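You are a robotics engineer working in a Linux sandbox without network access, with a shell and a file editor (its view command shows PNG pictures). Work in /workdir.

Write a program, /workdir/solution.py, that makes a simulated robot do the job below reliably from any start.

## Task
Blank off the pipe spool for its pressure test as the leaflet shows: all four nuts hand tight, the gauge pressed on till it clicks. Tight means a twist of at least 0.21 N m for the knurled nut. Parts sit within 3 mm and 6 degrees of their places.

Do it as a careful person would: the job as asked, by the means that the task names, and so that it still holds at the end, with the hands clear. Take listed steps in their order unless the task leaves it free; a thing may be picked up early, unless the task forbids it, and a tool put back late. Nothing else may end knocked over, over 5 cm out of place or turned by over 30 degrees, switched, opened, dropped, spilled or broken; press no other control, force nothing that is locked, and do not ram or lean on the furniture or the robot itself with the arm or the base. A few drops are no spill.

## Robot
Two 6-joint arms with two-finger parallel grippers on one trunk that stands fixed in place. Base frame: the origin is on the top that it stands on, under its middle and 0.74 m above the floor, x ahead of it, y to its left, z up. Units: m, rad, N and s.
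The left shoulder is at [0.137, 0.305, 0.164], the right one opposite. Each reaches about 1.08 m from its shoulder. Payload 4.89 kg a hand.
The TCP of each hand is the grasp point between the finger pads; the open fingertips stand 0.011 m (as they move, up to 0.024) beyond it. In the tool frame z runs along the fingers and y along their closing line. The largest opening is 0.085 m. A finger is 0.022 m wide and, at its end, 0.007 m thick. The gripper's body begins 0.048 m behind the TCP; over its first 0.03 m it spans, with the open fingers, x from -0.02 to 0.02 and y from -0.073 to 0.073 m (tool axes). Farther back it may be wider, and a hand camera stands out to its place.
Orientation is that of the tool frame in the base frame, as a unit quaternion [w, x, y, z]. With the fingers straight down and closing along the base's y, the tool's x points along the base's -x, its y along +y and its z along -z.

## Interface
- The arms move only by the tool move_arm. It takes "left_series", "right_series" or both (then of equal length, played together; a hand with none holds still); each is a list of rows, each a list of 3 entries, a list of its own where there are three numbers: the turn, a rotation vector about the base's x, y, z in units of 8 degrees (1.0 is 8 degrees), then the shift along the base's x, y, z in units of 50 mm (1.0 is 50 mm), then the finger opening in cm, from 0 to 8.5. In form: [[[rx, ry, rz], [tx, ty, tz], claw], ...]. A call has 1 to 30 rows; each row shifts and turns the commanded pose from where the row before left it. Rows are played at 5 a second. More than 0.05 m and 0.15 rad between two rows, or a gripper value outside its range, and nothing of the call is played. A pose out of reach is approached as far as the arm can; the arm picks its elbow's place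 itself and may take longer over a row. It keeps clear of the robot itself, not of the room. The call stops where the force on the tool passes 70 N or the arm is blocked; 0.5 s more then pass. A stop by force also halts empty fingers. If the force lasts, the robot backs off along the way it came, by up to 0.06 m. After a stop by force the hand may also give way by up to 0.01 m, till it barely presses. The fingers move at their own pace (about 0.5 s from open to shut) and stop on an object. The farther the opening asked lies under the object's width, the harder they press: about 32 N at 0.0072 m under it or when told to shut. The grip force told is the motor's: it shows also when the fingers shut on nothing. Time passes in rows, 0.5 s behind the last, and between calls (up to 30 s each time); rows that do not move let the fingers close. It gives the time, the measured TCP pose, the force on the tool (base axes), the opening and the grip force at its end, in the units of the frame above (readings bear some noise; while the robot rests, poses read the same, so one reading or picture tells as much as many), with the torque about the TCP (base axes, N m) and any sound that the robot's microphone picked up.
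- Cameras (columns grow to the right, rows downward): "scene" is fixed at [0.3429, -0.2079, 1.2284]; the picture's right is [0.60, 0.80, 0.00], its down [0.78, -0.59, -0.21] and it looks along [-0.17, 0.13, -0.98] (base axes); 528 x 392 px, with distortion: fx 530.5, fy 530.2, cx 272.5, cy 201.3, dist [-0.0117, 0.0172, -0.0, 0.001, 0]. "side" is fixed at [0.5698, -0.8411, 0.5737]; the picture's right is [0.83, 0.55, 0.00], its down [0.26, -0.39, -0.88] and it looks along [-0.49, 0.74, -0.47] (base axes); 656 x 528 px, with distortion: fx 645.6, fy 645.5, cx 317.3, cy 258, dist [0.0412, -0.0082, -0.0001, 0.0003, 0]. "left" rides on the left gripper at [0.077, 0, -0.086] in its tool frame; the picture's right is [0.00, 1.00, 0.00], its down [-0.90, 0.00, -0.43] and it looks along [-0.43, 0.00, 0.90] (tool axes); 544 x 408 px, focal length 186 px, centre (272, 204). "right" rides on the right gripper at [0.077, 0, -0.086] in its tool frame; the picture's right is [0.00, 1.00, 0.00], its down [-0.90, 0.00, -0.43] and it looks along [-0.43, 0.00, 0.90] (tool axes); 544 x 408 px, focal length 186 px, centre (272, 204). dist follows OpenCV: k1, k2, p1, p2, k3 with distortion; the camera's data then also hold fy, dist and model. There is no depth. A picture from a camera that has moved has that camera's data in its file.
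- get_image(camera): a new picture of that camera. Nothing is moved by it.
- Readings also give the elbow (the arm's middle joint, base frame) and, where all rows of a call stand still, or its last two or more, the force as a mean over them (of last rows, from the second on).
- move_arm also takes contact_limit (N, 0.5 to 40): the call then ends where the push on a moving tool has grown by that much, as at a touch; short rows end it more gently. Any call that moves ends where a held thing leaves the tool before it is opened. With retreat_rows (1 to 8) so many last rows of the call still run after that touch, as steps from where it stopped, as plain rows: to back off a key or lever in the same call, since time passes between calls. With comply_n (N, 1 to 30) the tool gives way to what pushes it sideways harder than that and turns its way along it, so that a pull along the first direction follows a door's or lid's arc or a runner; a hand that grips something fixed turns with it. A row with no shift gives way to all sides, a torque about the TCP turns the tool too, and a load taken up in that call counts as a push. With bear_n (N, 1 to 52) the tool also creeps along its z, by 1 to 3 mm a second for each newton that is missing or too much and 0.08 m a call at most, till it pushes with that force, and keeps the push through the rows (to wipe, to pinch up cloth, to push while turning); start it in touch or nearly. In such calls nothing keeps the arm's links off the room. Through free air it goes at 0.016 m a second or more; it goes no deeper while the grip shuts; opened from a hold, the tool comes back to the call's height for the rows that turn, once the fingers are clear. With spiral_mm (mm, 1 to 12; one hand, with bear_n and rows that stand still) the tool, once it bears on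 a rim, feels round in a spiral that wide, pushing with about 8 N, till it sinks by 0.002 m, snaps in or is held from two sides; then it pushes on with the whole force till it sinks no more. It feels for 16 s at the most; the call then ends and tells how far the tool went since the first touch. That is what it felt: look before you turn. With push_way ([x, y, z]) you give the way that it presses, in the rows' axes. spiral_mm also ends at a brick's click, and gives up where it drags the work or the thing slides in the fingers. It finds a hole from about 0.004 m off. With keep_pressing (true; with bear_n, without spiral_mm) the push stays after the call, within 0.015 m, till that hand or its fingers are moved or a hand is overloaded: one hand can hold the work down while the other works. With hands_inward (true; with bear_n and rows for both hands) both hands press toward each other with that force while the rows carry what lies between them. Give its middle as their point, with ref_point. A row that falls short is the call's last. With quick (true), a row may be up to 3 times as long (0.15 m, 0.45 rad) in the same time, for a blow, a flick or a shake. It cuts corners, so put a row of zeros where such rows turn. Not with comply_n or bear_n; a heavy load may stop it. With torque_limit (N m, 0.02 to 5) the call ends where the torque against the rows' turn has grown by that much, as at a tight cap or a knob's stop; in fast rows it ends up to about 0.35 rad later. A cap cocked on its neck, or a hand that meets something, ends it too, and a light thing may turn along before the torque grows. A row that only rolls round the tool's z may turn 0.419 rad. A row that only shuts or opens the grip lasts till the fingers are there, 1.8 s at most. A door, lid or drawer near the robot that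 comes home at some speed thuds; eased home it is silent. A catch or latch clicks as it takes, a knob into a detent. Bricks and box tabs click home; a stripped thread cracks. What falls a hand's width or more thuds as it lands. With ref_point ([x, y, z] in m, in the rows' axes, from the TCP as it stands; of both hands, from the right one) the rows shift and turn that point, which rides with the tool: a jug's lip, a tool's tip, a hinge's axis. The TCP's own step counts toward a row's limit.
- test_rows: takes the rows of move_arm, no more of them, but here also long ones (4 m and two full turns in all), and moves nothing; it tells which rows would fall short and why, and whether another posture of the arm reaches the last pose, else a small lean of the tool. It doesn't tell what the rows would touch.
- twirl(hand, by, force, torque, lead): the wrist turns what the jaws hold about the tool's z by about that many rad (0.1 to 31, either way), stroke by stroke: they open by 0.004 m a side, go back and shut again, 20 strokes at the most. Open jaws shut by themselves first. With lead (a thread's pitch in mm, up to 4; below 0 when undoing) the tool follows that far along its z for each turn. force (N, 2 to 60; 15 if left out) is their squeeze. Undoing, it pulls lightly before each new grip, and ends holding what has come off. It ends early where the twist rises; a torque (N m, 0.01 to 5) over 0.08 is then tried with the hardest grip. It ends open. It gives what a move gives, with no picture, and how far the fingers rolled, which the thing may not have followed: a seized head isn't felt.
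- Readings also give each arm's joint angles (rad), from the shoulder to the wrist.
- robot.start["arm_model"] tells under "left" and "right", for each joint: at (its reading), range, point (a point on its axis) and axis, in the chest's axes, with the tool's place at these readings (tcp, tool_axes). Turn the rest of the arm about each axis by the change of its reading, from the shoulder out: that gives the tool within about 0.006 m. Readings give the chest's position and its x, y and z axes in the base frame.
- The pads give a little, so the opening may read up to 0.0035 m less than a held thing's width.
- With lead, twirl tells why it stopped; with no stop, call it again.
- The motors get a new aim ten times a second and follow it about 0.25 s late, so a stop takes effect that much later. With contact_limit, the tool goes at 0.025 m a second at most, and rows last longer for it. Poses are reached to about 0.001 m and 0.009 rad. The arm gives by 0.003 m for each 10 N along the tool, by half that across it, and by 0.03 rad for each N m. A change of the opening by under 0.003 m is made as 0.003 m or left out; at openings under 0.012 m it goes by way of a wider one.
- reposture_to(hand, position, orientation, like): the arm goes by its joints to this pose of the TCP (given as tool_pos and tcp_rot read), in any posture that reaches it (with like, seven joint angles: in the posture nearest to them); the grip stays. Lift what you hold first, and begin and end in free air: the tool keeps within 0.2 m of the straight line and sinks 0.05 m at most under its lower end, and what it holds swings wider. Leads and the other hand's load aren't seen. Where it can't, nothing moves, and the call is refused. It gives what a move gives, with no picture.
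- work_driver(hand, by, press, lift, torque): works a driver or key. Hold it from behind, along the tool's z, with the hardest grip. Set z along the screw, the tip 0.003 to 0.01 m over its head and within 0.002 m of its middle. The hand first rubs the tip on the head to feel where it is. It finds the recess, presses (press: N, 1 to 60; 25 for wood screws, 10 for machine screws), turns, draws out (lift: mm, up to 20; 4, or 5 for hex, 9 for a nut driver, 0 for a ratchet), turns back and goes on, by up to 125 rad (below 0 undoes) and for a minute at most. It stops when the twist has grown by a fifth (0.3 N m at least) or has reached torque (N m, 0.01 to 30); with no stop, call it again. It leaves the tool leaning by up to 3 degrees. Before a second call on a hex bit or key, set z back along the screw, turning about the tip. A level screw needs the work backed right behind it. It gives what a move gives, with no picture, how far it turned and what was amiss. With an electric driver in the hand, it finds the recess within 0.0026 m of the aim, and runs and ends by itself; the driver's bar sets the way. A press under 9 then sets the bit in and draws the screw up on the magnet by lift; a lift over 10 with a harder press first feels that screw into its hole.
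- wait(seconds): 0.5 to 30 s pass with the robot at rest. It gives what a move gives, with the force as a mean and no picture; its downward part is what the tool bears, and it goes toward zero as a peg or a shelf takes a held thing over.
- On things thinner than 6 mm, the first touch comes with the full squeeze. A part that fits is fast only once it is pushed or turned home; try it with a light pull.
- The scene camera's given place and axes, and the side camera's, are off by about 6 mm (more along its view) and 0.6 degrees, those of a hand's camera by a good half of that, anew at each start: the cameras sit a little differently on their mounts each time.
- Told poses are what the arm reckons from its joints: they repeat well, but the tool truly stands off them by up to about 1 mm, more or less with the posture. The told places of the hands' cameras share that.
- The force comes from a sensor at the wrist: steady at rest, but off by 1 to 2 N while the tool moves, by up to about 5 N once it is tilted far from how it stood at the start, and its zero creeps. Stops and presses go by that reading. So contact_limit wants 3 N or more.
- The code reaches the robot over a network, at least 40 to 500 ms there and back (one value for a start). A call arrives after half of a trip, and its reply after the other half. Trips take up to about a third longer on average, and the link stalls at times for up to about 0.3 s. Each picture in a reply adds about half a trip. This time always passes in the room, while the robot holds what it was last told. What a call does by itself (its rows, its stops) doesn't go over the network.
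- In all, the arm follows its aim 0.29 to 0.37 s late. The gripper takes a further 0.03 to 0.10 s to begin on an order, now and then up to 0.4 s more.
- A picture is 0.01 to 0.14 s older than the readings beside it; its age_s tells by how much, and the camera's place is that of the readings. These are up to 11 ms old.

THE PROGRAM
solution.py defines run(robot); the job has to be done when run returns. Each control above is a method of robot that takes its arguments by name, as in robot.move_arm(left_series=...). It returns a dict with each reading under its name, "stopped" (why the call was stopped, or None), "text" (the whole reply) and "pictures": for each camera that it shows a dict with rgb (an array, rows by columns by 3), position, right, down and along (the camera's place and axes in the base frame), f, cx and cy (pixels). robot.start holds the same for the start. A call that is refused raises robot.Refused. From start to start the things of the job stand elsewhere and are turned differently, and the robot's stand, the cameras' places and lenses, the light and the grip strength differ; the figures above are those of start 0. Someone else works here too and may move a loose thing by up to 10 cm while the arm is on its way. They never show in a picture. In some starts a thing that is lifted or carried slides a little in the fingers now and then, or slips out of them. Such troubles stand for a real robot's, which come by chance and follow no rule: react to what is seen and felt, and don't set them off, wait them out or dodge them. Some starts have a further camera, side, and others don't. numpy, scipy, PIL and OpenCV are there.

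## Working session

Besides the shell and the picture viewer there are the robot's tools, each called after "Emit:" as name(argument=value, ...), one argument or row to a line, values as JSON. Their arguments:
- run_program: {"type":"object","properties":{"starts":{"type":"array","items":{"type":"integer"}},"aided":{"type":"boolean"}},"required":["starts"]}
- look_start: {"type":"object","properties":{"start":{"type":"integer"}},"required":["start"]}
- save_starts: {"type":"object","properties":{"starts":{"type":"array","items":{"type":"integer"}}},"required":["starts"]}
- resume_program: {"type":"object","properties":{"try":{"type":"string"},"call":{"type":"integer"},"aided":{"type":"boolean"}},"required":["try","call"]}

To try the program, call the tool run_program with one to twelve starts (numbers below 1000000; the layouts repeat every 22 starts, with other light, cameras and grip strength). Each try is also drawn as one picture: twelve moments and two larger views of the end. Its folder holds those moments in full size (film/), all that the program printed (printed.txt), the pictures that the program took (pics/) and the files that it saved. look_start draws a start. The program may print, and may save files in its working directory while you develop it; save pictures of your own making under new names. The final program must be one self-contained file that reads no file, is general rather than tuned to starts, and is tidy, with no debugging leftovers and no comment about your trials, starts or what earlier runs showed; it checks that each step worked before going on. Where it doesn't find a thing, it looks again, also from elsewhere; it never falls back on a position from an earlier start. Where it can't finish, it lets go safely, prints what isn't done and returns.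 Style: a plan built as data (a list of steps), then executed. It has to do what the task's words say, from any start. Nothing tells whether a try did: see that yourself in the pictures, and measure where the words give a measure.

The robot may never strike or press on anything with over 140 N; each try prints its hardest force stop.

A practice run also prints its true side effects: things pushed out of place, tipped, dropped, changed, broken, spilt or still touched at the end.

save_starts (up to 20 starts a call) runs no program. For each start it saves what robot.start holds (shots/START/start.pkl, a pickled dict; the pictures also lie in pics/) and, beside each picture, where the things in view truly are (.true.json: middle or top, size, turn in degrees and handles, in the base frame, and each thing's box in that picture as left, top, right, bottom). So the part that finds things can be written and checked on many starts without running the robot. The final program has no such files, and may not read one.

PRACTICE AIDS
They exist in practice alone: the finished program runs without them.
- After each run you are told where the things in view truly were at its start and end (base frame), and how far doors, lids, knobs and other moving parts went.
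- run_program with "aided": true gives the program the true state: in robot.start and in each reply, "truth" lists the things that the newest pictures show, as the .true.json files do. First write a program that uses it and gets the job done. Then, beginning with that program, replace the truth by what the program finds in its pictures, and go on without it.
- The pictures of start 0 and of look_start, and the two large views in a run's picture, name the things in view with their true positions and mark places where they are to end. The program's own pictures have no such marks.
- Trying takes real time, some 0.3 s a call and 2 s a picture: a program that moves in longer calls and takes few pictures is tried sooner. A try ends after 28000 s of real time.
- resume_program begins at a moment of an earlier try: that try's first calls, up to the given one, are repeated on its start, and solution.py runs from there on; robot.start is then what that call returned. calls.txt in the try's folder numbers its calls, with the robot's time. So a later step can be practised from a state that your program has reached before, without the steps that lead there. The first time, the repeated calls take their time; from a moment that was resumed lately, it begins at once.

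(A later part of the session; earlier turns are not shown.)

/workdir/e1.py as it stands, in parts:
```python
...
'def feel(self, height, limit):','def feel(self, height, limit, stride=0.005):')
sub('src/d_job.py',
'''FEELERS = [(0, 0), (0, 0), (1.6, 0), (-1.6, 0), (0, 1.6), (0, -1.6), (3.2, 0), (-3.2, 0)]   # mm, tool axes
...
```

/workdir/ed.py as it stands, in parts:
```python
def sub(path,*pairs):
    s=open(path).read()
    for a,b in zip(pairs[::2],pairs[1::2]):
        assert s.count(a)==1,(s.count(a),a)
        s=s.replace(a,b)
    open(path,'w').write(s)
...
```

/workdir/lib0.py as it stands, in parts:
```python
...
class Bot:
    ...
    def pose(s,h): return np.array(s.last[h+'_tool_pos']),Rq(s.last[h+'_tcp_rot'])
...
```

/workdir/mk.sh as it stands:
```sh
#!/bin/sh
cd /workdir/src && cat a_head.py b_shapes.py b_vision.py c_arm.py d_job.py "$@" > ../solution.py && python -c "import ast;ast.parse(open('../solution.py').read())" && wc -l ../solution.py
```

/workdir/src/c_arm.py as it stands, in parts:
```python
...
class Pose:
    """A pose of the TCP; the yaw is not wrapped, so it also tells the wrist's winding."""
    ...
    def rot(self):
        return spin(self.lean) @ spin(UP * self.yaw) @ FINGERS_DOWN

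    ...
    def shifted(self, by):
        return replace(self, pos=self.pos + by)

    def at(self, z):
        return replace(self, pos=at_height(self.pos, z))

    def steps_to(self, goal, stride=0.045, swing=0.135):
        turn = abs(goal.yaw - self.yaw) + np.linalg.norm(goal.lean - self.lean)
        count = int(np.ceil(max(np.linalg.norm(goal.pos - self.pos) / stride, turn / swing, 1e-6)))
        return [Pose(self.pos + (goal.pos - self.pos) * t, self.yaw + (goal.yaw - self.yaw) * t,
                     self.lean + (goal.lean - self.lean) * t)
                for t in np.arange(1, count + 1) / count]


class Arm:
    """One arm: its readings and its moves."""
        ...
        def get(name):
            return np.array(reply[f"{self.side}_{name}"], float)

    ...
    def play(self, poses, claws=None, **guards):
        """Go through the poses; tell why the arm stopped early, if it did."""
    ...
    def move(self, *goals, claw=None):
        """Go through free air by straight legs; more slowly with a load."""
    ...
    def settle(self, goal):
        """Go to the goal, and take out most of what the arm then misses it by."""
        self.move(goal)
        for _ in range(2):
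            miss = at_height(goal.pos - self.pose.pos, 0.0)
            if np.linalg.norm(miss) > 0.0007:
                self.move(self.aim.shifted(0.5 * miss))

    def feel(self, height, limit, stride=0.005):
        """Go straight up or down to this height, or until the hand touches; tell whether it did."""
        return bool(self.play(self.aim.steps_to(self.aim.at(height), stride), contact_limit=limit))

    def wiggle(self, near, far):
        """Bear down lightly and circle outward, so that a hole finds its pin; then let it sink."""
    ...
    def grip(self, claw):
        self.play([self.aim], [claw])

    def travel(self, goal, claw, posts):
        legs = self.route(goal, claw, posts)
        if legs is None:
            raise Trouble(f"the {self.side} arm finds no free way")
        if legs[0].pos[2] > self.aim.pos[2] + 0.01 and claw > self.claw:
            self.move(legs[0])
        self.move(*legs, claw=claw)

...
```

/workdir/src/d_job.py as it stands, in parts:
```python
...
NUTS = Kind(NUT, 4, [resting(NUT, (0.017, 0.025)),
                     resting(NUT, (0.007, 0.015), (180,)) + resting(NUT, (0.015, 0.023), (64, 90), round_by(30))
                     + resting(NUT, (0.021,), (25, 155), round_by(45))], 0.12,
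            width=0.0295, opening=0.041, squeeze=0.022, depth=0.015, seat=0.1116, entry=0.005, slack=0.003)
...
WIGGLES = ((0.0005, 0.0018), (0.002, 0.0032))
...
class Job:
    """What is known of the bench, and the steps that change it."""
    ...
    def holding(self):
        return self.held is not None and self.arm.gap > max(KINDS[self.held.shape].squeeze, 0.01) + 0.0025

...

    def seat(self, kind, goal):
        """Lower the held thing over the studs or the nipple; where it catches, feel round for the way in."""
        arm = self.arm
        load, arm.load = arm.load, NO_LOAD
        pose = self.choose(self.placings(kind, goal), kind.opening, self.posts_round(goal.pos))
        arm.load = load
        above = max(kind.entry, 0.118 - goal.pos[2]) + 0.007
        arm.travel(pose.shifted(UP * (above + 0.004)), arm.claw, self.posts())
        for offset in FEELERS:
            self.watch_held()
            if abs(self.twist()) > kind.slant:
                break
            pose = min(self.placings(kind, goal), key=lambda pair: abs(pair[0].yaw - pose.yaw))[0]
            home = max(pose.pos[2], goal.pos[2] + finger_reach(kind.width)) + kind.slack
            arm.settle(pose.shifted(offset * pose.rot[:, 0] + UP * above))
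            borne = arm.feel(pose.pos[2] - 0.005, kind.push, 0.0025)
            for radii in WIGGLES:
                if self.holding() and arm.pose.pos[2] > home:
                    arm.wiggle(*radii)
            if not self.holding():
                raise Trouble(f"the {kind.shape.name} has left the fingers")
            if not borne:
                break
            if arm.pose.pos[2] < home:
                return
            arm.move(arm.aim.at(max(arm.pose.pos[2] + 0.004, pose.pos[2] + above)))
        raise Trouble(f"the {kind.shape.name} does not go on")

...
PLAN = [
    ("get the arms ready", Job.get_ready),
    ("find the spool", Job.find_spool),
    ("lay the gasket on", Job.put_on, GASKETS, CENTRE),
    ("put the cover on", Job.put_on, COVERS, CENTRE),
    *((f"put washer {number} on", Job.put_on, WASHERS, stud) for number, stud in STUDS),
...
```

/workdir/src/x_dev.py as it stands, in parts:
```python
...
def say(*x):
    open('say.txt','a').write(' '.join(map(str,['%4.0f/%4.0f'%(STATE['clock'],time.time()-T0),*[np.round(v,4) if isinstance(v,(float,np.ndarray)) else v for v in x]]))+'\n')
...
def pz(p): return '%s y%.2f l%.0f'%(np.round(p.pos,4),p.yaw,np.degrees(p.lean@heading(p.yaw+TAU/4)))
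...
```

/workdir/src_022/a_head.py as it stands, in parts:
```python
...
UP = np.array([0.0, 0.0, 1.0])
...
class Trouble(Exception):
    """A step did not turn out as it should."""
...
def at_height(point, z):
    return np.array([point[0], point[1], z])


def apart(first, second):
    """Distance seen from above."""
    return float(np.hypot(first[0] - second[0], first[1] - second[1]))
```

```bash
cd /workdir && for s in 20 21 3; do echo == $s; grep -E "put |lay |set |bias|held|wiggle|feel 0.[01][0-9]* (True|False) \[ ?0.[0-9]+ +-?0.[0-9]+ +0.[12]|shows|!!" runs/025_start$s/say.txt | cut -c10-150 | sed 's/true tilt/tt/' | head -75; done | cut -c1-125 | head -150
```

```text
== 20
 lay the gasket on
   bias [-0.0012 -0.0016  0.    ]
   held #11 [ 0.1 33.7 20.4] tw -0 s0.44 err [ 0.5  1.4 -0.6] tt 0 yaw -98.0
   feel 0.0984 True [0.1494 0.0462 0.1057] y-0.00 l0 [ 0.8  1.3 -0.5]
   shows #12 True gasket(0.1495 0.0793 0.0841 t0 y0 s0.33) err [-0.1  3.1  0. ] tt 0 yaw -98.0
 put the cover on
   bias [0.0006 0.0019 0.    ]
   held #16 [ 0.9  0.2 17.3] tw 0 s0.47 err [0.  0.1 0.4] tt 0 yaw -90.0
   feel 0.1173 True [0.1523 0.0831 0.1517] y0.01 l0 [ 0.3  0.2 -3.5]
   wiggle (0.0005, 0.0018) [0.1525 0.0827 0.1518] y0.01 l1 [ 0.1  0.6 -2.7]
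   wiggle (0.002, 0.0032) [0.1513 0.0812 0.1238] y0.01 l1 [ 0.2  0.  -4.7]
   shows #17 True cover(0.1503 0.0815 0.1052 t0 y0 s0.44) err [-1.1  0.1  0. ] tt 0 yaw -90.0
 put washer 1 on
   bias [0.0011 0.0017 0.    ]
   held #29 [ 0.4 -0.1 19.8] tw 0 s0.50 err [-0.1 -0.3 -0.3] tt 1 yaw -8.0
   feel 0.1138 True [0.1863 0.1177 0.1361] y-2.47 l0 [-0.1 -0.6  0.6]
   wiggle (0.0005, 0.0018) [0.1864 0.1178 0.136 ] y-2.47 l0 [-1.3  0.4  3.5]
   wiggle (0.002, 0.0032) [0.1856 0.1159 0.1248] y-2.47 l0 [-0.4 -1.1  0.6]
   shows #30 True washer(0.1861 0.1165 0.0999 t0 y0 s0.38) err [0.7 0.5 0. ] tt 0 yaw -7.0
 put washer 2 on
   bias [ 0.0004 -0.002   0.    ]
   held #34 [-0.9  0.1 19.7] tw -0 s0.45 err [ 0.   0.7 -0.5] tt 1 yaw 81.0
   feel 0.1137 True [0.1144 0.0429 0.1348] y0.78 l-0 [-0.6 -0.6  1.6]
   wiggle (0.0005, 0.0018) [0.1142 0.0434 0.1195] y0.78 l0 [-0.1 -0.4  0.6]
   shows #35 True washer(0.1141 0.0440 0.1004 t0 y0 s0.39) err [-0.   1.8  0. ] tt 0 yaw 82.0
 put washer 3 on
   bias [-0.0017  0.001   0.    ]
   held #39 [-0.6  0.2 20. ] tw 0 s0.29 err [ 0.4  0.4 -0.5] tt 1 yaw -90.0
   feel 0.114 True [0.1136 0.1172 0.135 ] y-0.91 l-0 [-0.2 -2.   0.8]
   wiggle (0.0005, 0.0018) [0.1138 0.1167 0.1197] y-0.91 l-0 [-1.   0.1  4.2]
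   shows #40 True washer(0.1137 0.1177 0.1011 t0 y0 s0.39) err [0.9 0.5 0. ] tt 0 yaw -91.0
 put washer 4 on
   bias [-0.002  -0.0003  0.    ]
   held #44 [-0.1 -0.1 19.7] tw -0 s0.40 err [-0.2  0.6 -0.7] tt 1 yaw -171.0
   feel 0.1137 True [0.1846 0.0453 0.132 ] y-3.64 l0 [ 0.6 -1.1  0.1]
   wiggle (0.0005, 0.0018) [0.1843 0.045  0.1193] y-3.64 l0 [-1.3  0.3  3.6]
   shows #45 True washer(0.1852 0.0452 0.1001 t0 y0 s0.53) err [0.7 0.8 0. ] tt 0 yaw -171.0
 put nut 1 on
   bias [-0.0016 -0.0012  0.    ]
   held #49 [ 0.3  0.1 15.5] tw 0 s0.27 err [ 0.5 -0.4  0.4] tt 0 yaw -139.0
   feel 0.1391 True [0.1845 0.1145 0.1451] y-2.21 l-0 [-0.1 -0.3  0.6]
   shows #50 True nut(0.1847 0.1150 0.1272 t0 y0 s0.24) err [0.7 1.5 0.6] tt 0 yaw -141.0
 put nut 2 on
   bias [0.0017 0.001  0.    ]
   held #54 [ 0.6  0.2 14.8] tw 0 s0.22 err [ 0.   0.1 -0.3] tt 0 yaw -48.0
   feel 0.1384 True [0.1174 0.0474 0.1454] y0.78 l-0 [ 0.  -0.2  1.1]
   shows #56 False nut(0.1179 0.0452 0.1286 t0 y0 s0.00) err [ -9.  -15.2  12.6] tt 91 yaw -47.0
 !! Trouble('the nut is not seen in its place') @ ['put_on'] [0.1154 0.0459 0.2037] y-1.47 l-0
 put nut 2 on
   shows #58 False nut(0.1149 0.0478 0.1290 t0 y0 s0.00) err [ -9.  -15.2  12.6] tt 91 yaw -47.0
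 !! Trouble('the nut is not where it was') @ ['put_on', 'fetch', 'pick', 'close_up'] [0.1122 0.1219 0.1869] y-2.89 l0
 put nut 2 on
   shows #67 False nut(0.1139 0.0488 0.1287 t0 y0 s0.03) err [ -9.  -15.2  12.6] tt 91 yaw -47.0
 !! Trouble('the nut is not where it was') @ ['put_on', 'fetch', 'pick', 'close_up'] [0.1847 0.1193 0.192 ] y-2.48 l0
 put nut 2 on
   shows #74 False nut(0.1113 0.0473 0.1289 t0 y0 s0.02) err [ -9.  -15.2  12.6] tt 91 yaw -47.0
   bias [0.001  0.0018 0.    ]
   held #84 [ 0.1  0.2 15.6] tw -0 s0.16 err [0.1 0.5 0.4] tt 0 yaw -86.0
   feel 0.1392 True [0.116  0.0473 0.1538] y0.91 l0 [-0.6 -0.5  1.2]
   wiggle (0.0005, 0.0018) [0.1162 0.0474 0.1536] y0.92 l0 [-1.1  0.6  3.3]
   wiggle (0.002, 0.0032) [0.1161 0.047  0.1536] y0.92 l0 [-1.   0.5  3. ]
   held #85 [ 0.   0.4 15.6] tw -0 s0.29 err [-0.3  0.4 -0.2] tt 2 yaw -85.0
   feel 0.1392 True [0.1163 0.0467 0.1537] y0.91 l0 [-0.5  0.   1. ]
   wiggle (0.0005, 0.0018) [0.1162 0.0475 0.1535] y0.91 l0 [-0.5 -0.2  3.1]
   wiggle (0.002, 0.0032) [0.1167 0.0468 0.1462] y0.91 l0 [-0.7  0.7  3.6]
   shows #87 False nut(0.1191 0.0476 0.1276 t0 y0 s0.38) err [-3.  -1.2 -1.4] tt 6 yaw -85.0
 !! Trouble('the nut is not seen in its place') @ ['put_on'] [0.1147 0.0452 0.2031] y-1.34 l0
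 put nut 2 on
   shows #89 True nut(0.1174 0.0489 0.1266 t0 y0 s0.24) err [-3.  -1.2 -1.4] tt 6 yaw -85.0
 put nut 3 on
   bias [ 0.0015 -0.0013  0.    ]
   held #99 [ 0.1  0.2 15. ] tw -0 s0.23 err [ 0.1 -0.  -0.7] tt 0 yaw -132.0
   feel 0.1386 True [0.1172 0.1139 0.1455] y-0.78 l0 [ 0.1 -0.6  0.7]
   shows #101 False nut(0.1121 0.1180 0.1289 t0 y0 s-0.00) err [-14.1  13.5  11.6] tt 94 yaw -124.0
 !! Trouble('the nut is not seen in its place') @ ['put_on'] [0.1151 0.1164 0.2037] y-3.03 l-0
== 21
 lay the gasket on
   bias [ 0.0019 -0.0007  0.    ]
   held #11 [ 0.1 33.6 20.4] tw -0 s0.51 err [-0.1  1.5  0.7] tt 0 yaw -90.0
   feel 0.0984 True [0.1514 0.047  0.1051] y0.00 l0 [0.6 0.1 1.5]
   shows #12 True gasket(0.1512 0.0800 0.0837 t0 y0 s0.50) err [-2.7  2.2 -0. ] tt 0 yaw -90.0
 put the cover on
   bias [0.002  0.0004 0.    ]
   held #16 [-0.2  0.2 16.7] tw -0 s0.47 err [-0.5  0.7  0.4] tt 0 yaw 0.0
   feel 0.1167 True [0.1519 0.082  0.1519] y1.58 l0 [-0.2 -0.9 -0.6]
   wiggle (0.0005, 0.0018) [0.1505 0.081  0.1389] y1.58 l-0 [-0.1 -0.5 -4.3]
   wiggle (0.002, 0.0032) [0.1509 0.0809 0.1229] y1.58 l-1 [ 0.7 -1.  -1.6]
   shows #17 True cover(0.1503 0.0818 0.1055 t0 y1 s0.43) err [-1.7  0.2 -0. ] tt 0 yaw 0.0
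 put washer 1 on
   bias [-0.002  0.     0.   ]
   held #29 [ 1.  -0.1 19.5] tw 0 s0.57 err [ 0.6 -0.2  0.4] tt 1 yaw 54.0
   feel 0.1135 True [0.1829 0.1148 0.1356] y-2.34 l-0 [-0.8 -0.8  0.8]
   wiggle (0.0005, 0.0018) [0.1842 0.1138 0.1223] y-2.34 l-0 [ 2.7 -1.1  1.3]
   shows #30 True washer(0.1859 0.1166 0.1002 t0 y-0 s0.41) err [ 1.3  0.4 -0. ] tt 0 yaw 55.0
 put washer 2 on
   bias [ 0.0015 -0.0013  0.    ]
   held #34 [-0.4  0.3 19.6] tw 0 s0.49 err [ 0.6  0.2 -0.4] tt 1 yaw 96.0
   feel 0.1136 True [0.1175 0.0436 0.1356] y0.78 l0 [-0.6 -0.9  1.7]
   wiggle (0.0005, 0.0018) [0.1171 0.0438 0.1354] y0.78 l0 [-1.4 -0.2  3.3]
   wiggle (0.002, 0.0032) [0.1163 0.0442 0.1198] y0.78 l0 [-1.4 -0.2  3.9]
   shows #35 True washer(0.1146 0.0435 0.1014 t0 y-0 s0.40) err [ 0.6  1.7 -0. ] tt 0 yaw 91.0
 put washer 3 on
   bias [-0.0009 -0.0018  0.    ]
   held #39 [-0.2  0.3 19.3] tw 0 s0.34 err [ 1.  -0.5  0.5] tt 0 yaw -172.0
   feel 0.1133 True [0.1148 0.1141 0.1199] y-0.65 l0 [-1.3 -1.   1.2]
   shows #40 True washer(0.1133 0.1162 0.1024 t0 y-0 s0.46) err [ 0.6  1.4 -0. ] tt 0 yaw -172.0
 put washer 4 on
   bias [0.0016 0.0012 0.    ]
   held #44 [-0.9 -0.1 19.8] tw 0 s0.49 err [0.5 0.2 0.3] tt 2 yaw -164.0
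   feel 0.1138 True [0.1886 0.0462 0.1356] y-3.64 l-0 [-0.3 -0.9  1. ]
   wiggle (0.0005, 0.0018) [0.1885 0.0465 0.1357] y-3.64 l0 [-1.  -0.5  3.8]
   wiggle (0.002, 0.0032) [0.1879 0.0456 0.1359] y-3.64 l0 [-1.5  0.9  5.6]
   held #45 [-1.4 -0.3 19.8] tw -0 s0.53 err [-0.2  0.8 -0.6] tt 2 yaw -164.0
   feel 0.1138 True [0.1885 0.0464 0.1356] y-3.64 l0 [-0.4 -1.2  0.6]
   wiggle (0.0005, 0.0018) [0.1885 0.0462 0.1356] y-3.64 l0 [-1.3  0.4  3.2]
   wiggle (0.002, 0.0032) [0.1883 0.0462 0.1355] y-3.64 l0 [-1.3 -0.8  3.9]
   held #46 [-1.7 -0.3 19.7] tw -0 s0.52 err [ 0.   0.5 -0.3] tt 2 yaw -164.0
   feel 0.1137 True [0.1865 0.0463 0.1357] y-3.64 l-1 [-1.5 -0.9  1.2]
   wiggle (0.0005, 0.0018) [0.187  0.0465 0.1357] y-3.64 l-1 [-1.3 -1.   3.6]
   wiggle (0.002, 0.0032) [0.1866 0.0458 0.1357] y-3.64 l-1 [-0.9 -0.6  2.8]
   held #47 [-1.6 -0.5 19.7] tw -0 s0.54 err [-1.1  0.3 -0.3] tt 2 yaw -164.0
   feel 0.1137 True [0.1916 0.0442 0.1356] y-3.64 l0 [-0.6 -1.3  2. ]
   wiggle (0.0005, 0.0018) [0.1911 0.0448 0.1355] y-3.64 l0 [-0.6 -0.9  3.3]
   wiggle (0.002, 0.0032) [0.1912 0.0437 0.1353] y-3.64 l0 [-0.8 -0.6  3.7]
 !! Trouble('the washer does not go on') @ ['put_on', 'seat', 'seat'] [0.1908 0.0439 0.1457] y-3.64 l0
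 put washer 4 on
   shows #49 False washer(0.1849 0.0476 0.0990 t0 y-0 s0.02) err [  1.3 -70.3  -0. ] tt 0 yaw 55.0
   bias [-0.0003  0.002   0.    ]
   held #53 [-1.6 -0.4 21.4] tw 0 s0.51 err [-0.4  0.2  0.1] tt 0 yaw 47.0
   feel 0.1154 True [0.1869 0.0465 0.1373] y-3.64 l-0 [-0.9 -0.9  1. ]
   wiggle (0.0005, 0.0018) [0.1867 0.0469 0.1373] y-3.64 l-0 [-2.  -0.7  2.9]
   wiggle (0.002, 0.0032) [0.1864 0.0463 0.1372] y-3.64 l-0 [-1.5  0.   3.6]
   held #54 [-1.7 -0.4 21.4] tw 0 s0.52 err [-0.8  0.8 -0.7] tt 0 yaw 47.0
   feel 0.1154 True [0.1875 0.046  0.1373] y-3.64 l-0 [-1.4 -0.5  1.3]
   wiggle (0.0005, 0.0018) [0.1871 0.0469 0.1373] y-3.64 l-0 [-1.8 -0.7  3.5]
   wiggle (0.002, 0.0032) [0.1874 0.0459 0.1371] y-3.64 l-0 [-1.1 -0.8  3.4]
   held #55 [-1.7 -0.5 21.4] tw 0 s0.51 err [-0.1  0.2  0.1] tt 0 yaw 47.0
   feel 0.1154 True [0.1843 0.0478 0.1371] y-3.63 l0 [-0.3 -0.8  1. ]
   wiggle (0.0005, 0.0018) [0.184  0.0475 0.1371] y-3.63 l0 [-2.   0.8  5.7]
   wiggle (0.002, 0.0032) [0.184  0.0476 0.137 ] y-3.63 l0 [-1.1 -0.1  3.8]
   held #56 [-1.9 -0.6 21.4] tw 0 s0.50 err [-0.5  1.  -0.3] tt 0 yaw 47.0
   feel 0.1154 True [0.1898 0.0448 0.137 ] y-3.64 l-0 [-1.3 -1.1  1.3]
   wiggle (0.0005, 0.0018) [0.1896 0.045  0.137 ] y-3.64 l-0 [-1.6 -0.8  3.5]
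   wiggle (0.002, 0.0032) [0.1895 0.0445 0.1365] y-3.64 l-0 [-1.1 -0.9  3. ]
 !! Trouble('the washer does not go on') @ ['put_on', 'seat', 'seat'] [0.1893 0.0445 0.1472] y-3.64 l-0
 put washer 4 on
   shows #58 False washer(0.1852 0.0479 0.0990 t0 y-0 s0.02) err [  1.3 -70.3  -0. ] tt 0 yaw 55.0
   bias [ 0.0017 -0.001   0.    ]
   held #62 [-0.4 -0.3 21.4] tw -0 s0.51 err [-0.4  0.   0.1] tt 0 yaw -132.0
```

```bash
cd /workdir && grep -A12 -m1 "put nut 1 on" runs/025_start21/say.txt | cut -c1-150; grep -E "feel 0.13" runs/025_start21/say.txt runs/025_start3/say.txt | cut -c1-130; awk '$0 ~ /./' runs/025_start21/calls.txt | head -3; grep -E "feel 0.13[89]" runs/022_start*/say.txt | awk '{h=$0; sub(/.*feel /,"",h); split(h,a," "); t=h; sub(/\].*/,"",t); n=split(t,b," "); printf "%.1f ", (b[n]-a[1]-0.005)*1000}'
```

```text
 852/ 953 put nut 1 on
 871/ 975   scan #66 2.2s nut(0.1849 -0.0998 0.0230 t26 y0 s0.16)
 888/ 996   scan #69 2.2s nut(0.1886 -0.0994 0.0249 t0 y-0 s0.36)
 888/ 996   close nut(0.1886 -0.0994 0.0249 t0 y-0 s0.36) err [ 0.6  0.6 -0.1] true tilt 0 yaw -87.0
 902/1008   feel 0.0399 False [ 0.1893 -0.0996  0.0396] y-1.30 l0 [-0.6 -1.   0.3]
 903/1009   grip 0.022 0.0292
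 906/1013   bias [ 0.0005 -0.0019  0.    ]
 910/1021   held #70 [ 0.4 -0.  14.7] tw -0 s0.33 err [ 1.3 -0.2  0.2] true tilt 1 yaw -146.0
 914/1027   feel 0.1383 True [0.1857 0.1148 0.1421] y-2.34 l0 [-2.2  3.3  1.6]
 916/1029   grip 0.041 0.0411
 920/1034   shows #71 True nut(0.1858 0.1155 0.1279 t0 y-0 s0.31) err [1.3 1.4 0.6] true tilt 0 yaw -148.0
 920/1034 put nut 2 on
 939/1056   scan #74 2.6s nut(0.1368 -0.1611 0.0250 t0 y0 s0.44)
runs/025_start21/say.txt: 914/1027   feel 0.1383 True [0.1857 0.1148 0.1421] y-2.34 l0 [-2.2  3.3  1.6]
runs/025_start21/say.txt: 961/1081   feel 0.1386 True [0.1154 0.0446 0.1422] y0.78 l0 [-4.4 -1.9 -1.4]
runs/025_start21/say.txt:1009/1126   feel 0.1386 True [0.116  0.1141 0.1427] y-0.78 l0 [-1.2 -0.5  0.3]
runs/025_start21/say.txt:1058/1170   feel 0.1382 True [0.1856 0.0439 0.1426] y-3.64 l1 [ 0.7 -0.5 -1.5]
runs/025_start3/say.txt: 529/ 648   feel 0.1388 True [ 0.1822 -0.0447  0.1458] y3.64 l0 [ 0.4 -0.2 -0.1]
runs/025_start3/say.txt: 740/ 864   feel 0.1389 True [ 0.1856 -0.0442  0.1438] y3.64 l-0 [ 0.2 -0.1  0. ]
runs/025_start3/say.txt: 933/1119   feel 0.1383 True [ 0.1152 -0.1147  0.1439] y0.65 l-0 [ 3.8 -1.7 -0.8]
runs/025_start3/say.txt: 976/1156   feel 0.1392 True [ 0.115  -0.0447  0.1444] y-0.39 l0 [ 0.   0.5 -0.9]
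1 1.2 s move_arm
2 2.4 s move_arm
3 3.5 s move_arm
-0.8 0.0 -0.2 -1.4 -0.5 -0.2 -0.6 -0.6 -0.3 -0.7 -0.9 -0.6 -0.6 -0.3 -0.2 0.0 -0.9 -0.7 -0.8 -0.4 -1.2 -0.6 -0.5 0.0 -0.4 -0.3 -0.4 -0.1 0.0 0.1 -0.1 -0.1 -0.1 0.8 -0.0 0.1 -0.6 -0.6 -0.8 -0.3 -0.3 -0.1 -0.4 -0.3 
```

```bash
cd /workdir && awk '$2>=908 && $2<=917' runs/025_start21/calls.txt; cat > src/x_t1.py <<'EOF'

def run(robot):
    a=Arm(robot,'left'); a.claw=0.022
    if a.gap>0.05: a=Arm(robot,'right'); a.claw=0.022
    stud=np.array([0.18536,0.11536,0])
    def truth():
        r=robot.get_image(camera=a.side)
        t=min([t for t in r['truth'] if 'nut' in t['name']],key=lambda t:apart(t['centre'],stud))
        return (np.round((np.array(t['centre'])-stud)*1000,1)).tolist(),t['tilt'],t['yaw']
    a.settle(Pose(at_height(stud,0.158),a.pose.yaw)); t=truth(); print(t)
    home=a.aim.shifted(at_height(-np.array(t[0])/1000,0))
    for x,y in [(0,0),(1.5,0),(2.2,0),(0,2.2),(-2.5,0),(0,-3.0),(-2,2)]:
        p=home.shifted(home.rot@(x/1000,y/1000,0))
        a.move(a.aim.at(0.158)); a.settle(p.at(0.156)); t0=truth()
        s=a.feel(0.138,4.0,0.0025); print(x,y,t0,np.round(a.pose.pos,4),truth(),flush=True)
        a.wiggle(0.0005,0.0018); print('   wiggle',np.round(a.pose.pos,4),a.force,truth())
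        if a.pose.pos[2]>0.1445:
            a.wiggle(0.002,0.0032); print('   wiggle',np.round(a.pose.pos,4),a.force,truth())
        print('   pull',a.feel(a.pose.pos[2]+0.005,4.0,0.0025),np.round(a.pose.pos,4))
    a.move(a.aim.at(0.158)); a.settle(home.at(0.156)); a.feel(0.138,4.0,0.0025)
    for k in range(4):
        a.play(a.aim.steps_to(replace(a.aim,yaw=a.aim.yaw-0.5),swing=0.2),bear_n=4.0); a.aim=a.pose
        print('turn',np.round(a.pose.pos,4),a.pose.yaw,a.force,a.torque,truth())
        print('   pull',a.feel(a.pose.pos[2]+0.005,4.0,0.0025),np.round(a.pose.pos,4),truth())
        a.feel(0.138,4.0,0.0025)
EOF
./mk.sh x_t1.py
```

```text
481 909.9 s move_arm
482 910.1 s get_image
483 911.4 s move_arm
484 913.8 s move_arm
485 915.6 s move_arm
486 916.9 s move_arm
1480 ../solution.py
```

Emit:
resume_program(
  try="025_start21",
  call=482,
  aided=true,
)

```text
start 21: the program ran to its end; ended at 1059 s after 92 calls; force stops 0; side effects: spool nut0 is still touched; picture: runs/026_start21/film.png
truly, at the start (base frame, m): fibre gasket middle [0.215, 0.29, 0.018], turned -90.0 degrees; test cover middle [0.032, 0.21, 0.023], turned -65.0 degrees; thick washer middle [0.073, -0.087, 0.021], turned -90.0 degrees; thick washer middle [0.073, -0.149, 0.021], turned -90.0 degrees; thick washer middle [0.073, -0.211, 0.021], turned -90.0 degrees; thick washer middle [0.073, -0.273, 0.021], turned -90.0 degrees; knurled nut middle [0.144, -0.092, 0.02], turned -92.0 degrees; knurled nut middle [0.136, -0.161, 0.02], turned -109.0 degrees; knurled nut middle [0.175, -0.22, 0.02], turned -107.0 degrees; knurled nut middle [0.123, -0.258, 0.02], turned -80.0 degrees; pressure gauge middle [0.199, -0.15, 0.059], turned -90.0 degrees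; leaflet middle [0.436, -0.053, 0.133], turned -72.0 degrees
truly, at the end (base frame, m): fibre gasket middle [0.151, 0.079, 0.083], turned -90.0 degrees; test cover middle [0.151, 0.081, 0.107], turned 0.0 degrees; thick washer middle [0.185, 0.116, 0.099], turned 55.0 degrees; thick washer middle [0.115, 0.044, 0.099], turned 91.0 degrees; thick washer middle [0.115, 0.115, 0.099], turned -172.0 degrees; thick washer middle [0.186, 0.044, 0.099], turned -133.0 degrees; knurled nut middle [0.185, 0.115, 0.123], turned 127.0 degrees; knurled nut middle [0.136, -0.161, 0.02], turned -109.0 degrees; knurled nut middle [0.175, -0.22, 0.02], turned -107.0 degrees; knurled nut middle [0.123, -0.258, 0.02], turned -80.0 degrees; pressure gauge middle [0.199, -0.15, 0.059], turned -90.0 degrees; leaflet middle [0.436, -0.053, 0.133], turned -72.0 degrees
([-1.4, -0.4, 138.0], 1, -146.0)
0 0 ([-0.4, 0.6, 136.0], 1, -146.0) [0.1861 0.1153 0.1428] ([-0.4, -0.4, 123.0], 0, -147.0)
   wiggle [0.1861 0.1153 0.1428] [-1.7 -0.1  4. ] ([-0.4, -0.4, 123.0], 0, -147.0)
   pull True [0.1861 0.1153 0.1428]
1.5 0 ([1.6, 0.6, 137.0], 0, -147.0) [0.1865 0.1157 0.1422] ([-0.4, -0.4, 123.0], 0, -150.0)
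   wiggle [0.1864 0.1157 0.1421] [-1.9  0.1  3. ] ([-0.4, -0.4, 123.0], 0, -150.0)
   pull True [0.1863 0.1157 0.1422]
2.2 0 ([1.6, 1.6, 137.0], 1, -149.0) [0.1867 0.1161 0.1423] ([0.6, 0.6, 125.0], 0, -150.0)
   wiggle [0.1864 0.1156 0.142 ] [-1.7 -1.5  4.6] ([0.6, -0.4, 124.0], 1, -150.0)
   pull False [0.1871 0.1158 0.1465]
0 2.2 ([1.6, -1.4, 137.0], 1, -150.0) [0.1866 0.1159 0.1424] ([-0.4, -0.4, 123.0], 0, -150.0)
   wiggle [0.1865 0.1159 0.1423] [-1.5 -0.1  3.1] ([-0.4, -0.4, 123.0], 0, -150.0)
   pull True [0.1865 0.1159 0.1423]
-2.5 0 ([-1.4, -2.4, 137.0], 1, -150.0) [0.1855 0.115  0.1433] ([-0.4, -0.4, 125.0], 5, -149.0)
   wiggle [0.1859 0.1155 0.1427] [-1.5 -0.6  3.8] ([-0.4, -0.4, 124.0], 4, -149.0)
   pull False [0.186  0.1156 0.1467]
0 -3.0 ([-1.4, 2.6, 137.0], 5, -149.0) [0.1841 0.1179 0.1445] ([-2.4, 2.6, 126.0], 5, -149.0)
   wiggle [0.1863 0.1156 0.1425] [ 6.1 -6.5 -0.1] ([-0.4, -0.4, 123.0], 0, -149.0)
   pull True [0.1863 0.1156 0.1425]
-2 2 ([-0.4, -2.4, 137.0], 1, -149.0) [0.186  0.1152 0.1423] ([-0.4, -0.4, 123.0], 0, -148.0)
   wiggle [0.186  0.1153 0.1423] [-1.9 -0.6  3.6] ([-0.4, -0.4, 123.0], 0, -148.0)
   pull True [0.186  0.1153 0.1423]
turn [0.1863 0.1152 0.1422] -2.836293996799263 [-4.6 -1.3  1.4] [ 0.13 -0.19  0.04] ([-0.4, -0.4, 123.0], 0, -177.0)
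   pull True [0.1863 0.1152 0.1422] ([-0.4, -0.4, 123.0], 0, -177.0)
turn [0.1863 0.115  0.1421] -3.3379442920002136 [-6.2 -4.5  3.7] [ 0.15 -0.22  0.03] ([-0.4, -0.4, 123.0], 0, 154.0)
   pull True [0.1863 0.115  0.1421] ([-0.4, -0.4, 123.0], 0, 154.0)
turn [0.1862 0.1148 0.1419] -3.818624312372582 [-1.9 -0.5  4. ] [ 0.11 -0.02  0.03] ([-0.4, -0.4, 123.0], 0, 127.0)
   pull True [0.1862 0.1148 0.1419] ([-0.4, -0.4, 123.0], 0, 127.0)
turn [0.1862 0.1148 0.1419] -3.8186243123725805 [-1.  -0.9  0.6] [ 0.14 -0.2   0.02] ([-0.4, -0.4, 123.0], 0, 127.0)
   pull True [0.1862 0.1148 0.1419] ([-0.4, -0.4, 123.0], 0, 127.0)
```

```bash
cd /workdir && grep -H -E "!!|heard.*(thud|land)" runs/0{19,20,21,22}_*/say.txt | cut -c6-200 | sed 's/say.txt//; s/Trouble//' | cut -c1-170 | awk -F: '{k=$1; if (c[k]++<5) print}'; grep -A14 "set the gauge" runs/025_start21/say.txt | cut -c1-130
```

```text
019_start0/:  91/  74 !! ('the left arm was held up: stopped in row 4 (left hand): the held thing left the tool; the commanded pose is now the measured one') @ ['put_on',
019_start0/: 245/ 191 !! ('the gasket has left the fingers') @ ['put_on', 'seat'] [ 0.0676 -0.0907  0.1119] y-1.56 l0
019_start0/: 456/ 382 !! ('no loose gasket is in view') @ ['put_on', 'pick', 'find'] [0.1007 0.2801 0.2592] y3.15 l0
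019_start0/: 684/ 575 !! ('no loose gasket is in view') @ ['put_on', 'pick', 'find'] [ 0.1009 -0.1415  0.22  ] y-3.15 l-0
019_start0/: 910/ 792 !! ('no loose gasket is in view') @ ['put_on', 'pick', 'find'] [0.1001 0.28   0.2598] y3.14 l0
019_start1/: 517/ 436 !! ('the fingers did not get the nut') @ ['put_on', 'pick'] [ 0.1399 -0.0913  0.0399] y-1.17 l0
020_start0/: 109/ 239 !! ('the left arm was held up: stopped in row 1 (left hand): the held thing left the tool; the commanded pose is now the measured one') @ ['put_on',
020_start0/: 202/ 396 !! ('the fingers did not get the gasket') @ ['put_on', 'pick'] [ 0.2172 -0.2095  0.0271] y0.00 l-0
020_start0/: 243/ 443 !! ('the fingers did not get the gasket') @ ['put_on', 'pick'] [ 0.2159 -0.1446  0.027 ] y-3.12 l-0
020_start0/: 287/ 512 !! ('the fingers did not get the gasket') @ ['put_on', 'pick'] [ 0.183  -0.1785  0.0272] y-1.56 l-0
020_start0/: 330/ 550 !! ('the fingers did not get the gasket') @ ['put_on', 'pick'] [ 0.2501 -0.1776  0.0271] y-1.56 l-0
020_start10/:  86/ 116 !! ('the right arm was held up: stopped in row 5 (right hand): the held thing left the tool; the commanded pose is now the measured one') @ ['put_o
020_start10/: 152/ 315 !! ('the cover is not where it was') @ ['put_on', 'pick', 'close_up'] [0.0389 0.2359 0.0957] y1.76 l-0
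020_start10/: 225/ 489 !! ('the cover does not go on') @ ['put_on', 'seat'] [0.1494 0.0805 0.168 ] y1.57 l-0
020_start10/: 413/ 644     heard: thud
020_start10/: 413/ 644 !! ('the left arm was held up: stopped in row 7 (left hand): the held thing left the tool; the commanded pose is now the measured one') @ ['put_on'
020_start11/: 144/ 280 !! ('the cover does not go on') @ ['put_on', 'seat'] [0.1536 0.0795 0.1628] y-0.00 l0
020_start11/: 145/ 287 !! ('there is no room for the hand') @ ['recover', 'put_aside', 'choose'] [0.1533 0.0793 0.2028] y-0.00 l0
020_start11/: 257/ 519 !! ('the views of the spool do not agree') @ ['put_on', 'pick', 'find', 'survey', 'take_up', 'find_spool'] [0.1523 0.0698 0.2297] y1.72 l-0
020_start11/: 258/ 520 !! ('there is no room for the hand') @ ['recover', 'put_aside', 'choose'] [0.1521 0.0704 0.2691] y1.72 l-0
020_start11/: 258/ 520 !! AttributeError("'NoneType' object has no attribute 'pos'") @ ['put_on', 'on_spool'] [0.1521 0.0704 0.2691] y1.72 l-0
020_start12/: 649/ 831     heard: thud
020_start12/: 650/ 833     heard: thud, thud
020_start12/: 656/ 840 !! ('the nut is not seen in its place') @ ['put_on'] [0.1462 0.1403 0.2164] y-0.91 l0
020_start12/:1208/1439 !! ('no loose nut is in view') @ ['put_on', 'pick', 'find'] [0.1498 0.2793 0.2191] y3.14 l0
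020_start12/:1540/1792 !! ('no loose nut is in view') @ ['put_on', 'pick', 'find'] [0.1499 0.2795 0.2196] y3.14 l0
020_start2/: 936/1191 !! ('the fingers did not get the nut') @ ['put_on', 'pick'] [0.1504 0.2713 0.0393] y3.64 l-0
020_start3/: 336/ 608 !! ('the cover does not go on') @ ['put_on', 'seat'] [ 0.1526 -0.0799  0.1621] y-0.01 l0
020_start3/: 404/ 674 !! ('the cover does not go on') @ ['put_on', 'seat'] [ 0.1492 -0.0826  0.1619] y-1.58 l-0
020_start3/: 593/ 856 !! ('the hand met something on its way down to the washer') @ ['put_on', 'pick'] [0.2007 0.2705 0.046 ] y-1.56 l-0
020_start4/: 172/ 350 !! ('the cover does not go on') @ ['put_on', 'seat'] [ 0.15   -0.0831  0.1623] y-1.57 l0
020_start5/: 367/ 550 !! ('the washer does not go on') @ ['put_on', 'seat'] [0.1789 0.0499 0.1466] y-3.64 l17
020_start5/: 389/ 568 !! ('there is no room for the hand') @ ['put_on', 'pick', 'close_up', 'look_from', 'choose'] [ 0.031  -0.1697  0.1896] y-2.47 l0
020_start5/: 400/ 576 !! ('there is no room for the hand') @ ['put_on', 'pick', 'close_up', 'look_from', 'choose'] [ 0.0307 -0.1704  0.1903] y-2.47 l0
020_start5/: 410/ 583 !! ('there is no room for the hand') @ ['put_on', 'pick', 'close_up', 'look_from', 'choose'] [ 0.0312 -0.1697  0.1894] y-2.47 l0
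020_start5/: 421/ 592 !! ('there is no room for the hand') @ ['put_on', 'pick', 'close_up', 'look_from', 'choose'] [ 0.031  -0.1702  0.19  ] y-2.47 l0
020_start7/:  79/  81 !! ('there is no room for the hand') @ ['put_on', 'pick', 'close_up', 'look_from', 'choose'] [ 0.0331 -0.2471  0.1901] y-3.12 l0
020_start7/:  89/ 132 !! ('there is no room for the hand') @ ['put_on', 'pick', 'close_up', 'look_from', 'choose'] [ 0.0332 -0.2475  0.1896] y-3.12 l0
020_start7/:  99/ 165 !! ('there is no room for the hand') @ ['put_on', 'pick', 'close_up', 'look_from', 'choose'] [ 0.0334 -0.2478  0.1901] y-3.12 l0
020_start7/: 110/ 176 !! ('there is no room for the hand') @ ['put_on', 'pick', 'close_up', 'look_from', 'choose'] [ 0.033  -0.2479  0.1889] y-3.12 l0
020_start7/: 120/ 188 !! ('there is no room for the hand') @ ['put_on', 'pick', 'close_up', 'look_from', 'choose'] [ 0.0334 -0.248   0.1903] y-3.12 l-0
020_start8/: 668/ 856     heard: thud
020_start8/: 674/ 861 !! ('the nut is not seen in its place') @ ['put_on'] [0.1651 0.0091 0.2159] y-3.64 l-0
020_start8/: 750/ 959 !! ('the nut is not seen in its place') @ ['put_on'] [0.2232 0.0544 0.216 ] y1.82 l-0
020_start8/: 856/1077     heard: thud
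020_start8/: 862/1082 !! ('the nut is not seen in its place') @ ['put_on'] [0.2235 0.0544 0.2156] y1.82 l-0
020_start9/: 901/1163     heard: thud
020_start9/: 902/1164     heard: thud
020_start9/: 908/1170 !! ('the nut is not seen in its place') @ ['put_on'] [0.1462 0.1404 0.2156] y-0.90 l0
020_start9/:1432/1740 !! ('no loose nut is in view') @ ['put_on', 'pick', 'find'] [0.1495 0.2796 0.2194] y3.14 l0
020_start9/:1754/2041 !! ('no loose nut is in view') @ ['put_on', 'pick', 'find'] [0.1481 0.2803 0.2193] y3.14 l0
022_start0/: 424/ 528 !! ('the washer does not go on') @ ['put_on', 'seat'] [ 0.1281 -0.1084  0.1465] y2.34 l21
022_start0/: 472/ 586     heard: thud
022_start0/: 472/ 586 !! ('the right arm was held up: stopped in row 6 (right hand): the held thing left the tool; the commanded pose is now the measured one') @ ['put_on
022_start15/: 392/ 490 !! ('the washer does not go on') @ ['put_on', 'seat'] [0.1178 0.1136 0.1395] y-0.66 l-0
022_start16/: 150/ 168 !! ('the cover is not where it was') @ ['put_on', 'fetch', 'pick', 'close_up'] [ 0.1984 -0.3077  0.0959] y-2.79 l-0
022_start16/:1003/1227 !! ('the nut does not go on') @ ['put_on', 'seat'] [ 0.1336 -0.117   0.1612] y2.34 l0
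022_start17/:1054/1513 !! ('the left arm was held up: stopped in row 4 (left hand): the held thing left the tool; the commanded pose is now the measured one') @ ['put_on'
022_start19/: 375/ 491 !! ('the washer does not go on') @ ['put_on', 'seat'] [ 0.0683 -0.051   0.1467] y-1.17 l16
022_start3/: 823/1046 !! ('the nut is not where it was') @ ['put_on', 'fetch', 'pick', 'close_up'] [0.0711 0.2133 0.1002] y2.35 l-0
022_start3/: 867/1102 !! ('there is no room for the hand') @ ['put_on', 'fetch', 'pick', 'choose'] [0.1391 0.1732 0.1005] y3.38 l-0
022_start3/: 896/1140 !! ('there is no room for the hand') @ ['put_on', 'fetch', 'pick', 'choose'] [0.1392 0.1724 0.0991] y3.38 l0
022_start3/: 924/1176 !! ('there is no room for the hand') @ ['put_on', 'fetch', 'pick', 'choose'] [0.1388 0.1728 0.099 ] y3.38 l-0
022_start3/: 952/1212 !! ('there is no room for the hand') @ ['put_on', 'fetch', 'pick', 'choose'] [0.1389 0.1727 0.0998] y3.38 l0
022_start7/: 147/ 176 !! ('the cover is not where it was') @ ['put_on', 'fetch', 'pick', 'close_up'] [ 0.2058 -0.2172  0.096 ] y-1.33 l0
022_start7/: 469/ 579 !! ('the washer does not go on') @ ['put_on', 'seat'] [ 0.0691 -0.0556  0.1468] y-1.17 l21
022_start7/: 670/ 827 !! ('the washer does not go on') @ ['put_on', 'seat'] [ 0.1335 -0.1131  0.147 ] y2.34 l0
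1064/1177 set the gauge on
1085/1200   scan #89 8.7s gauge(0.2003 -0.1500 0.0785 t0 y180 s0.29)
1085/1200   close gauge(0.2003 -0.1500 0.0785 t0 y180 s0.29) err [ 1.3 -0.  -0. ] true tilt 0 yaw -90.0
1100/1209   feel 0.085 False [ 0.1998 -0.1503  0.0847] y-3.14 l0 [-0.5 -0.6  0.8]
1102/1211   grip 0.0 0.0627
1104/1213   bias [0.0014 0.0014 0.    ]
1108/1217   held #90 [-2.3 -0.2  7. ] tw 0 s0.17 err [-1.3  0.2 -0.5] true tilt 0 yaw -90.0
1113/1223   feel 0.1885 True [0.1535 0.0816 0.1933] y-3.13 l0 [-2.  -1.5 -0.9]
1114/1224   grip 0.085 0.0852
1118/1227   shows #91 True gauge(0.1503 0.0810 0.1884 t0 y180 s0.11) err [-0.1  0.1 -0. ] true tilt 0 yaw -88.0
1118/1227 press the gauge home
1124/1231   feel 0.193 False [0.1508 0.0808 0.1928] y-3.14 l-0 [-0.7 -1.6  0.4]
1126/1234   grip 0.0 0.0624
1128/1236   push 0.1932 [-1.1 -0.1  8.5]
1129/1238   push 0.1931 [-1.8 -1.2 15.5]grep: runs/021_*/say.txt: No such file or directory
```

```bash
cd /workdir && cat > e2.py <<'EOF'
from ed import *
sub('src/d_job.py',
'''            borne = arm.feel(pose.pos[2] - 0.005, kind.push, 0.0025)
            for radii in WIGGLES:
                if self.holding() and arm.pose.pos[2] > home:
                    arm.wiggle(*radii)
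            if not self.holding():
                raise Trouble(f"the {kind.shape.name} has left the fingers")
            if not borne:
                break
            if arm.pose.pos[2] < home:
                return
''','''            if not arm.feel(pose.pos[2] - 0.005, kind.push, 0.0025):
                break
            for radii in (None, *WIGGLES):
                if radii:
                    arm.wiggle(*radii)
                if self.seated(kind, home):
                    return
''',
'''    def seat(self, kind, goal):
''','''    def seated(self, kind, height):
        """Whether the held thing has sunk to its place; a nut's thread must also stand a light pull."""
        arm = self.arm
        seated = arm.pose.pos[2] < height and (kind is not NUTS or arm.feel(arm.pose.pos[2] + 0.004, 4.0, 0.002))
        if not self.holding():
            raise Trouble(f"the {kind.shape.name} has left the fingers")
        return seated

    def seat(self, kind, goal):
''')
EOF
python e2.py && cat > src/x_inj.py <<'EOF'

RNG=np.random.default_rng()
DROP={'gasket':0.5,'cover':0.3,'washer':0.15,'nut':0.25,'gauge':0.4}
DONE={}
_lift=Arm.lift; _seat=Job.seat; _pick=Job.pick
def fall(a):
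    c=a.claw; a.play([a.aim.shifted(UP*0.004)]*2,[min(0.085,a.gap+0.012)]*2); a.play([a.aim]*3); a.grip(c); say('  INJECTED DROP at',pz(a.pose))
    raise Trouble('injected drop')
def pick(s,kind):
    n=kind.shape.name; go=RNG.random()<DROP[n] and sum(DONE.values())<2 and not DONE.get(n)
    when=RNG.random()
    def lift(a,posts,rise):
        if go and when<0.4:
            a.move(a.aim.shifted(UP*RNG.uniform(0.02,0.09))); DONE[n]=1; fall(a)
        _lift(a,posts,rise)
        if go:
            to=at_height(a.spool.pos,a.aim.pos[2]); f=RNG.uniform(0,0.6)
            a.travel(replace(a.aim,pos=a.aim.pos+f*(to-a.aim.pos)),a.claw,posts); DONE[n]=1; fall(a)
    Arm.lift=lift
    _pick(s,kind)
Job.pick=pick
_run_down=Job.run_down
PLAN[:]=[p for p in PLAN if not p[0].startswith(('tighten','run nut'))]
EOF
./mk.sh x_dev.py x_inj.py
```

```text
1548 ../solution.py
```

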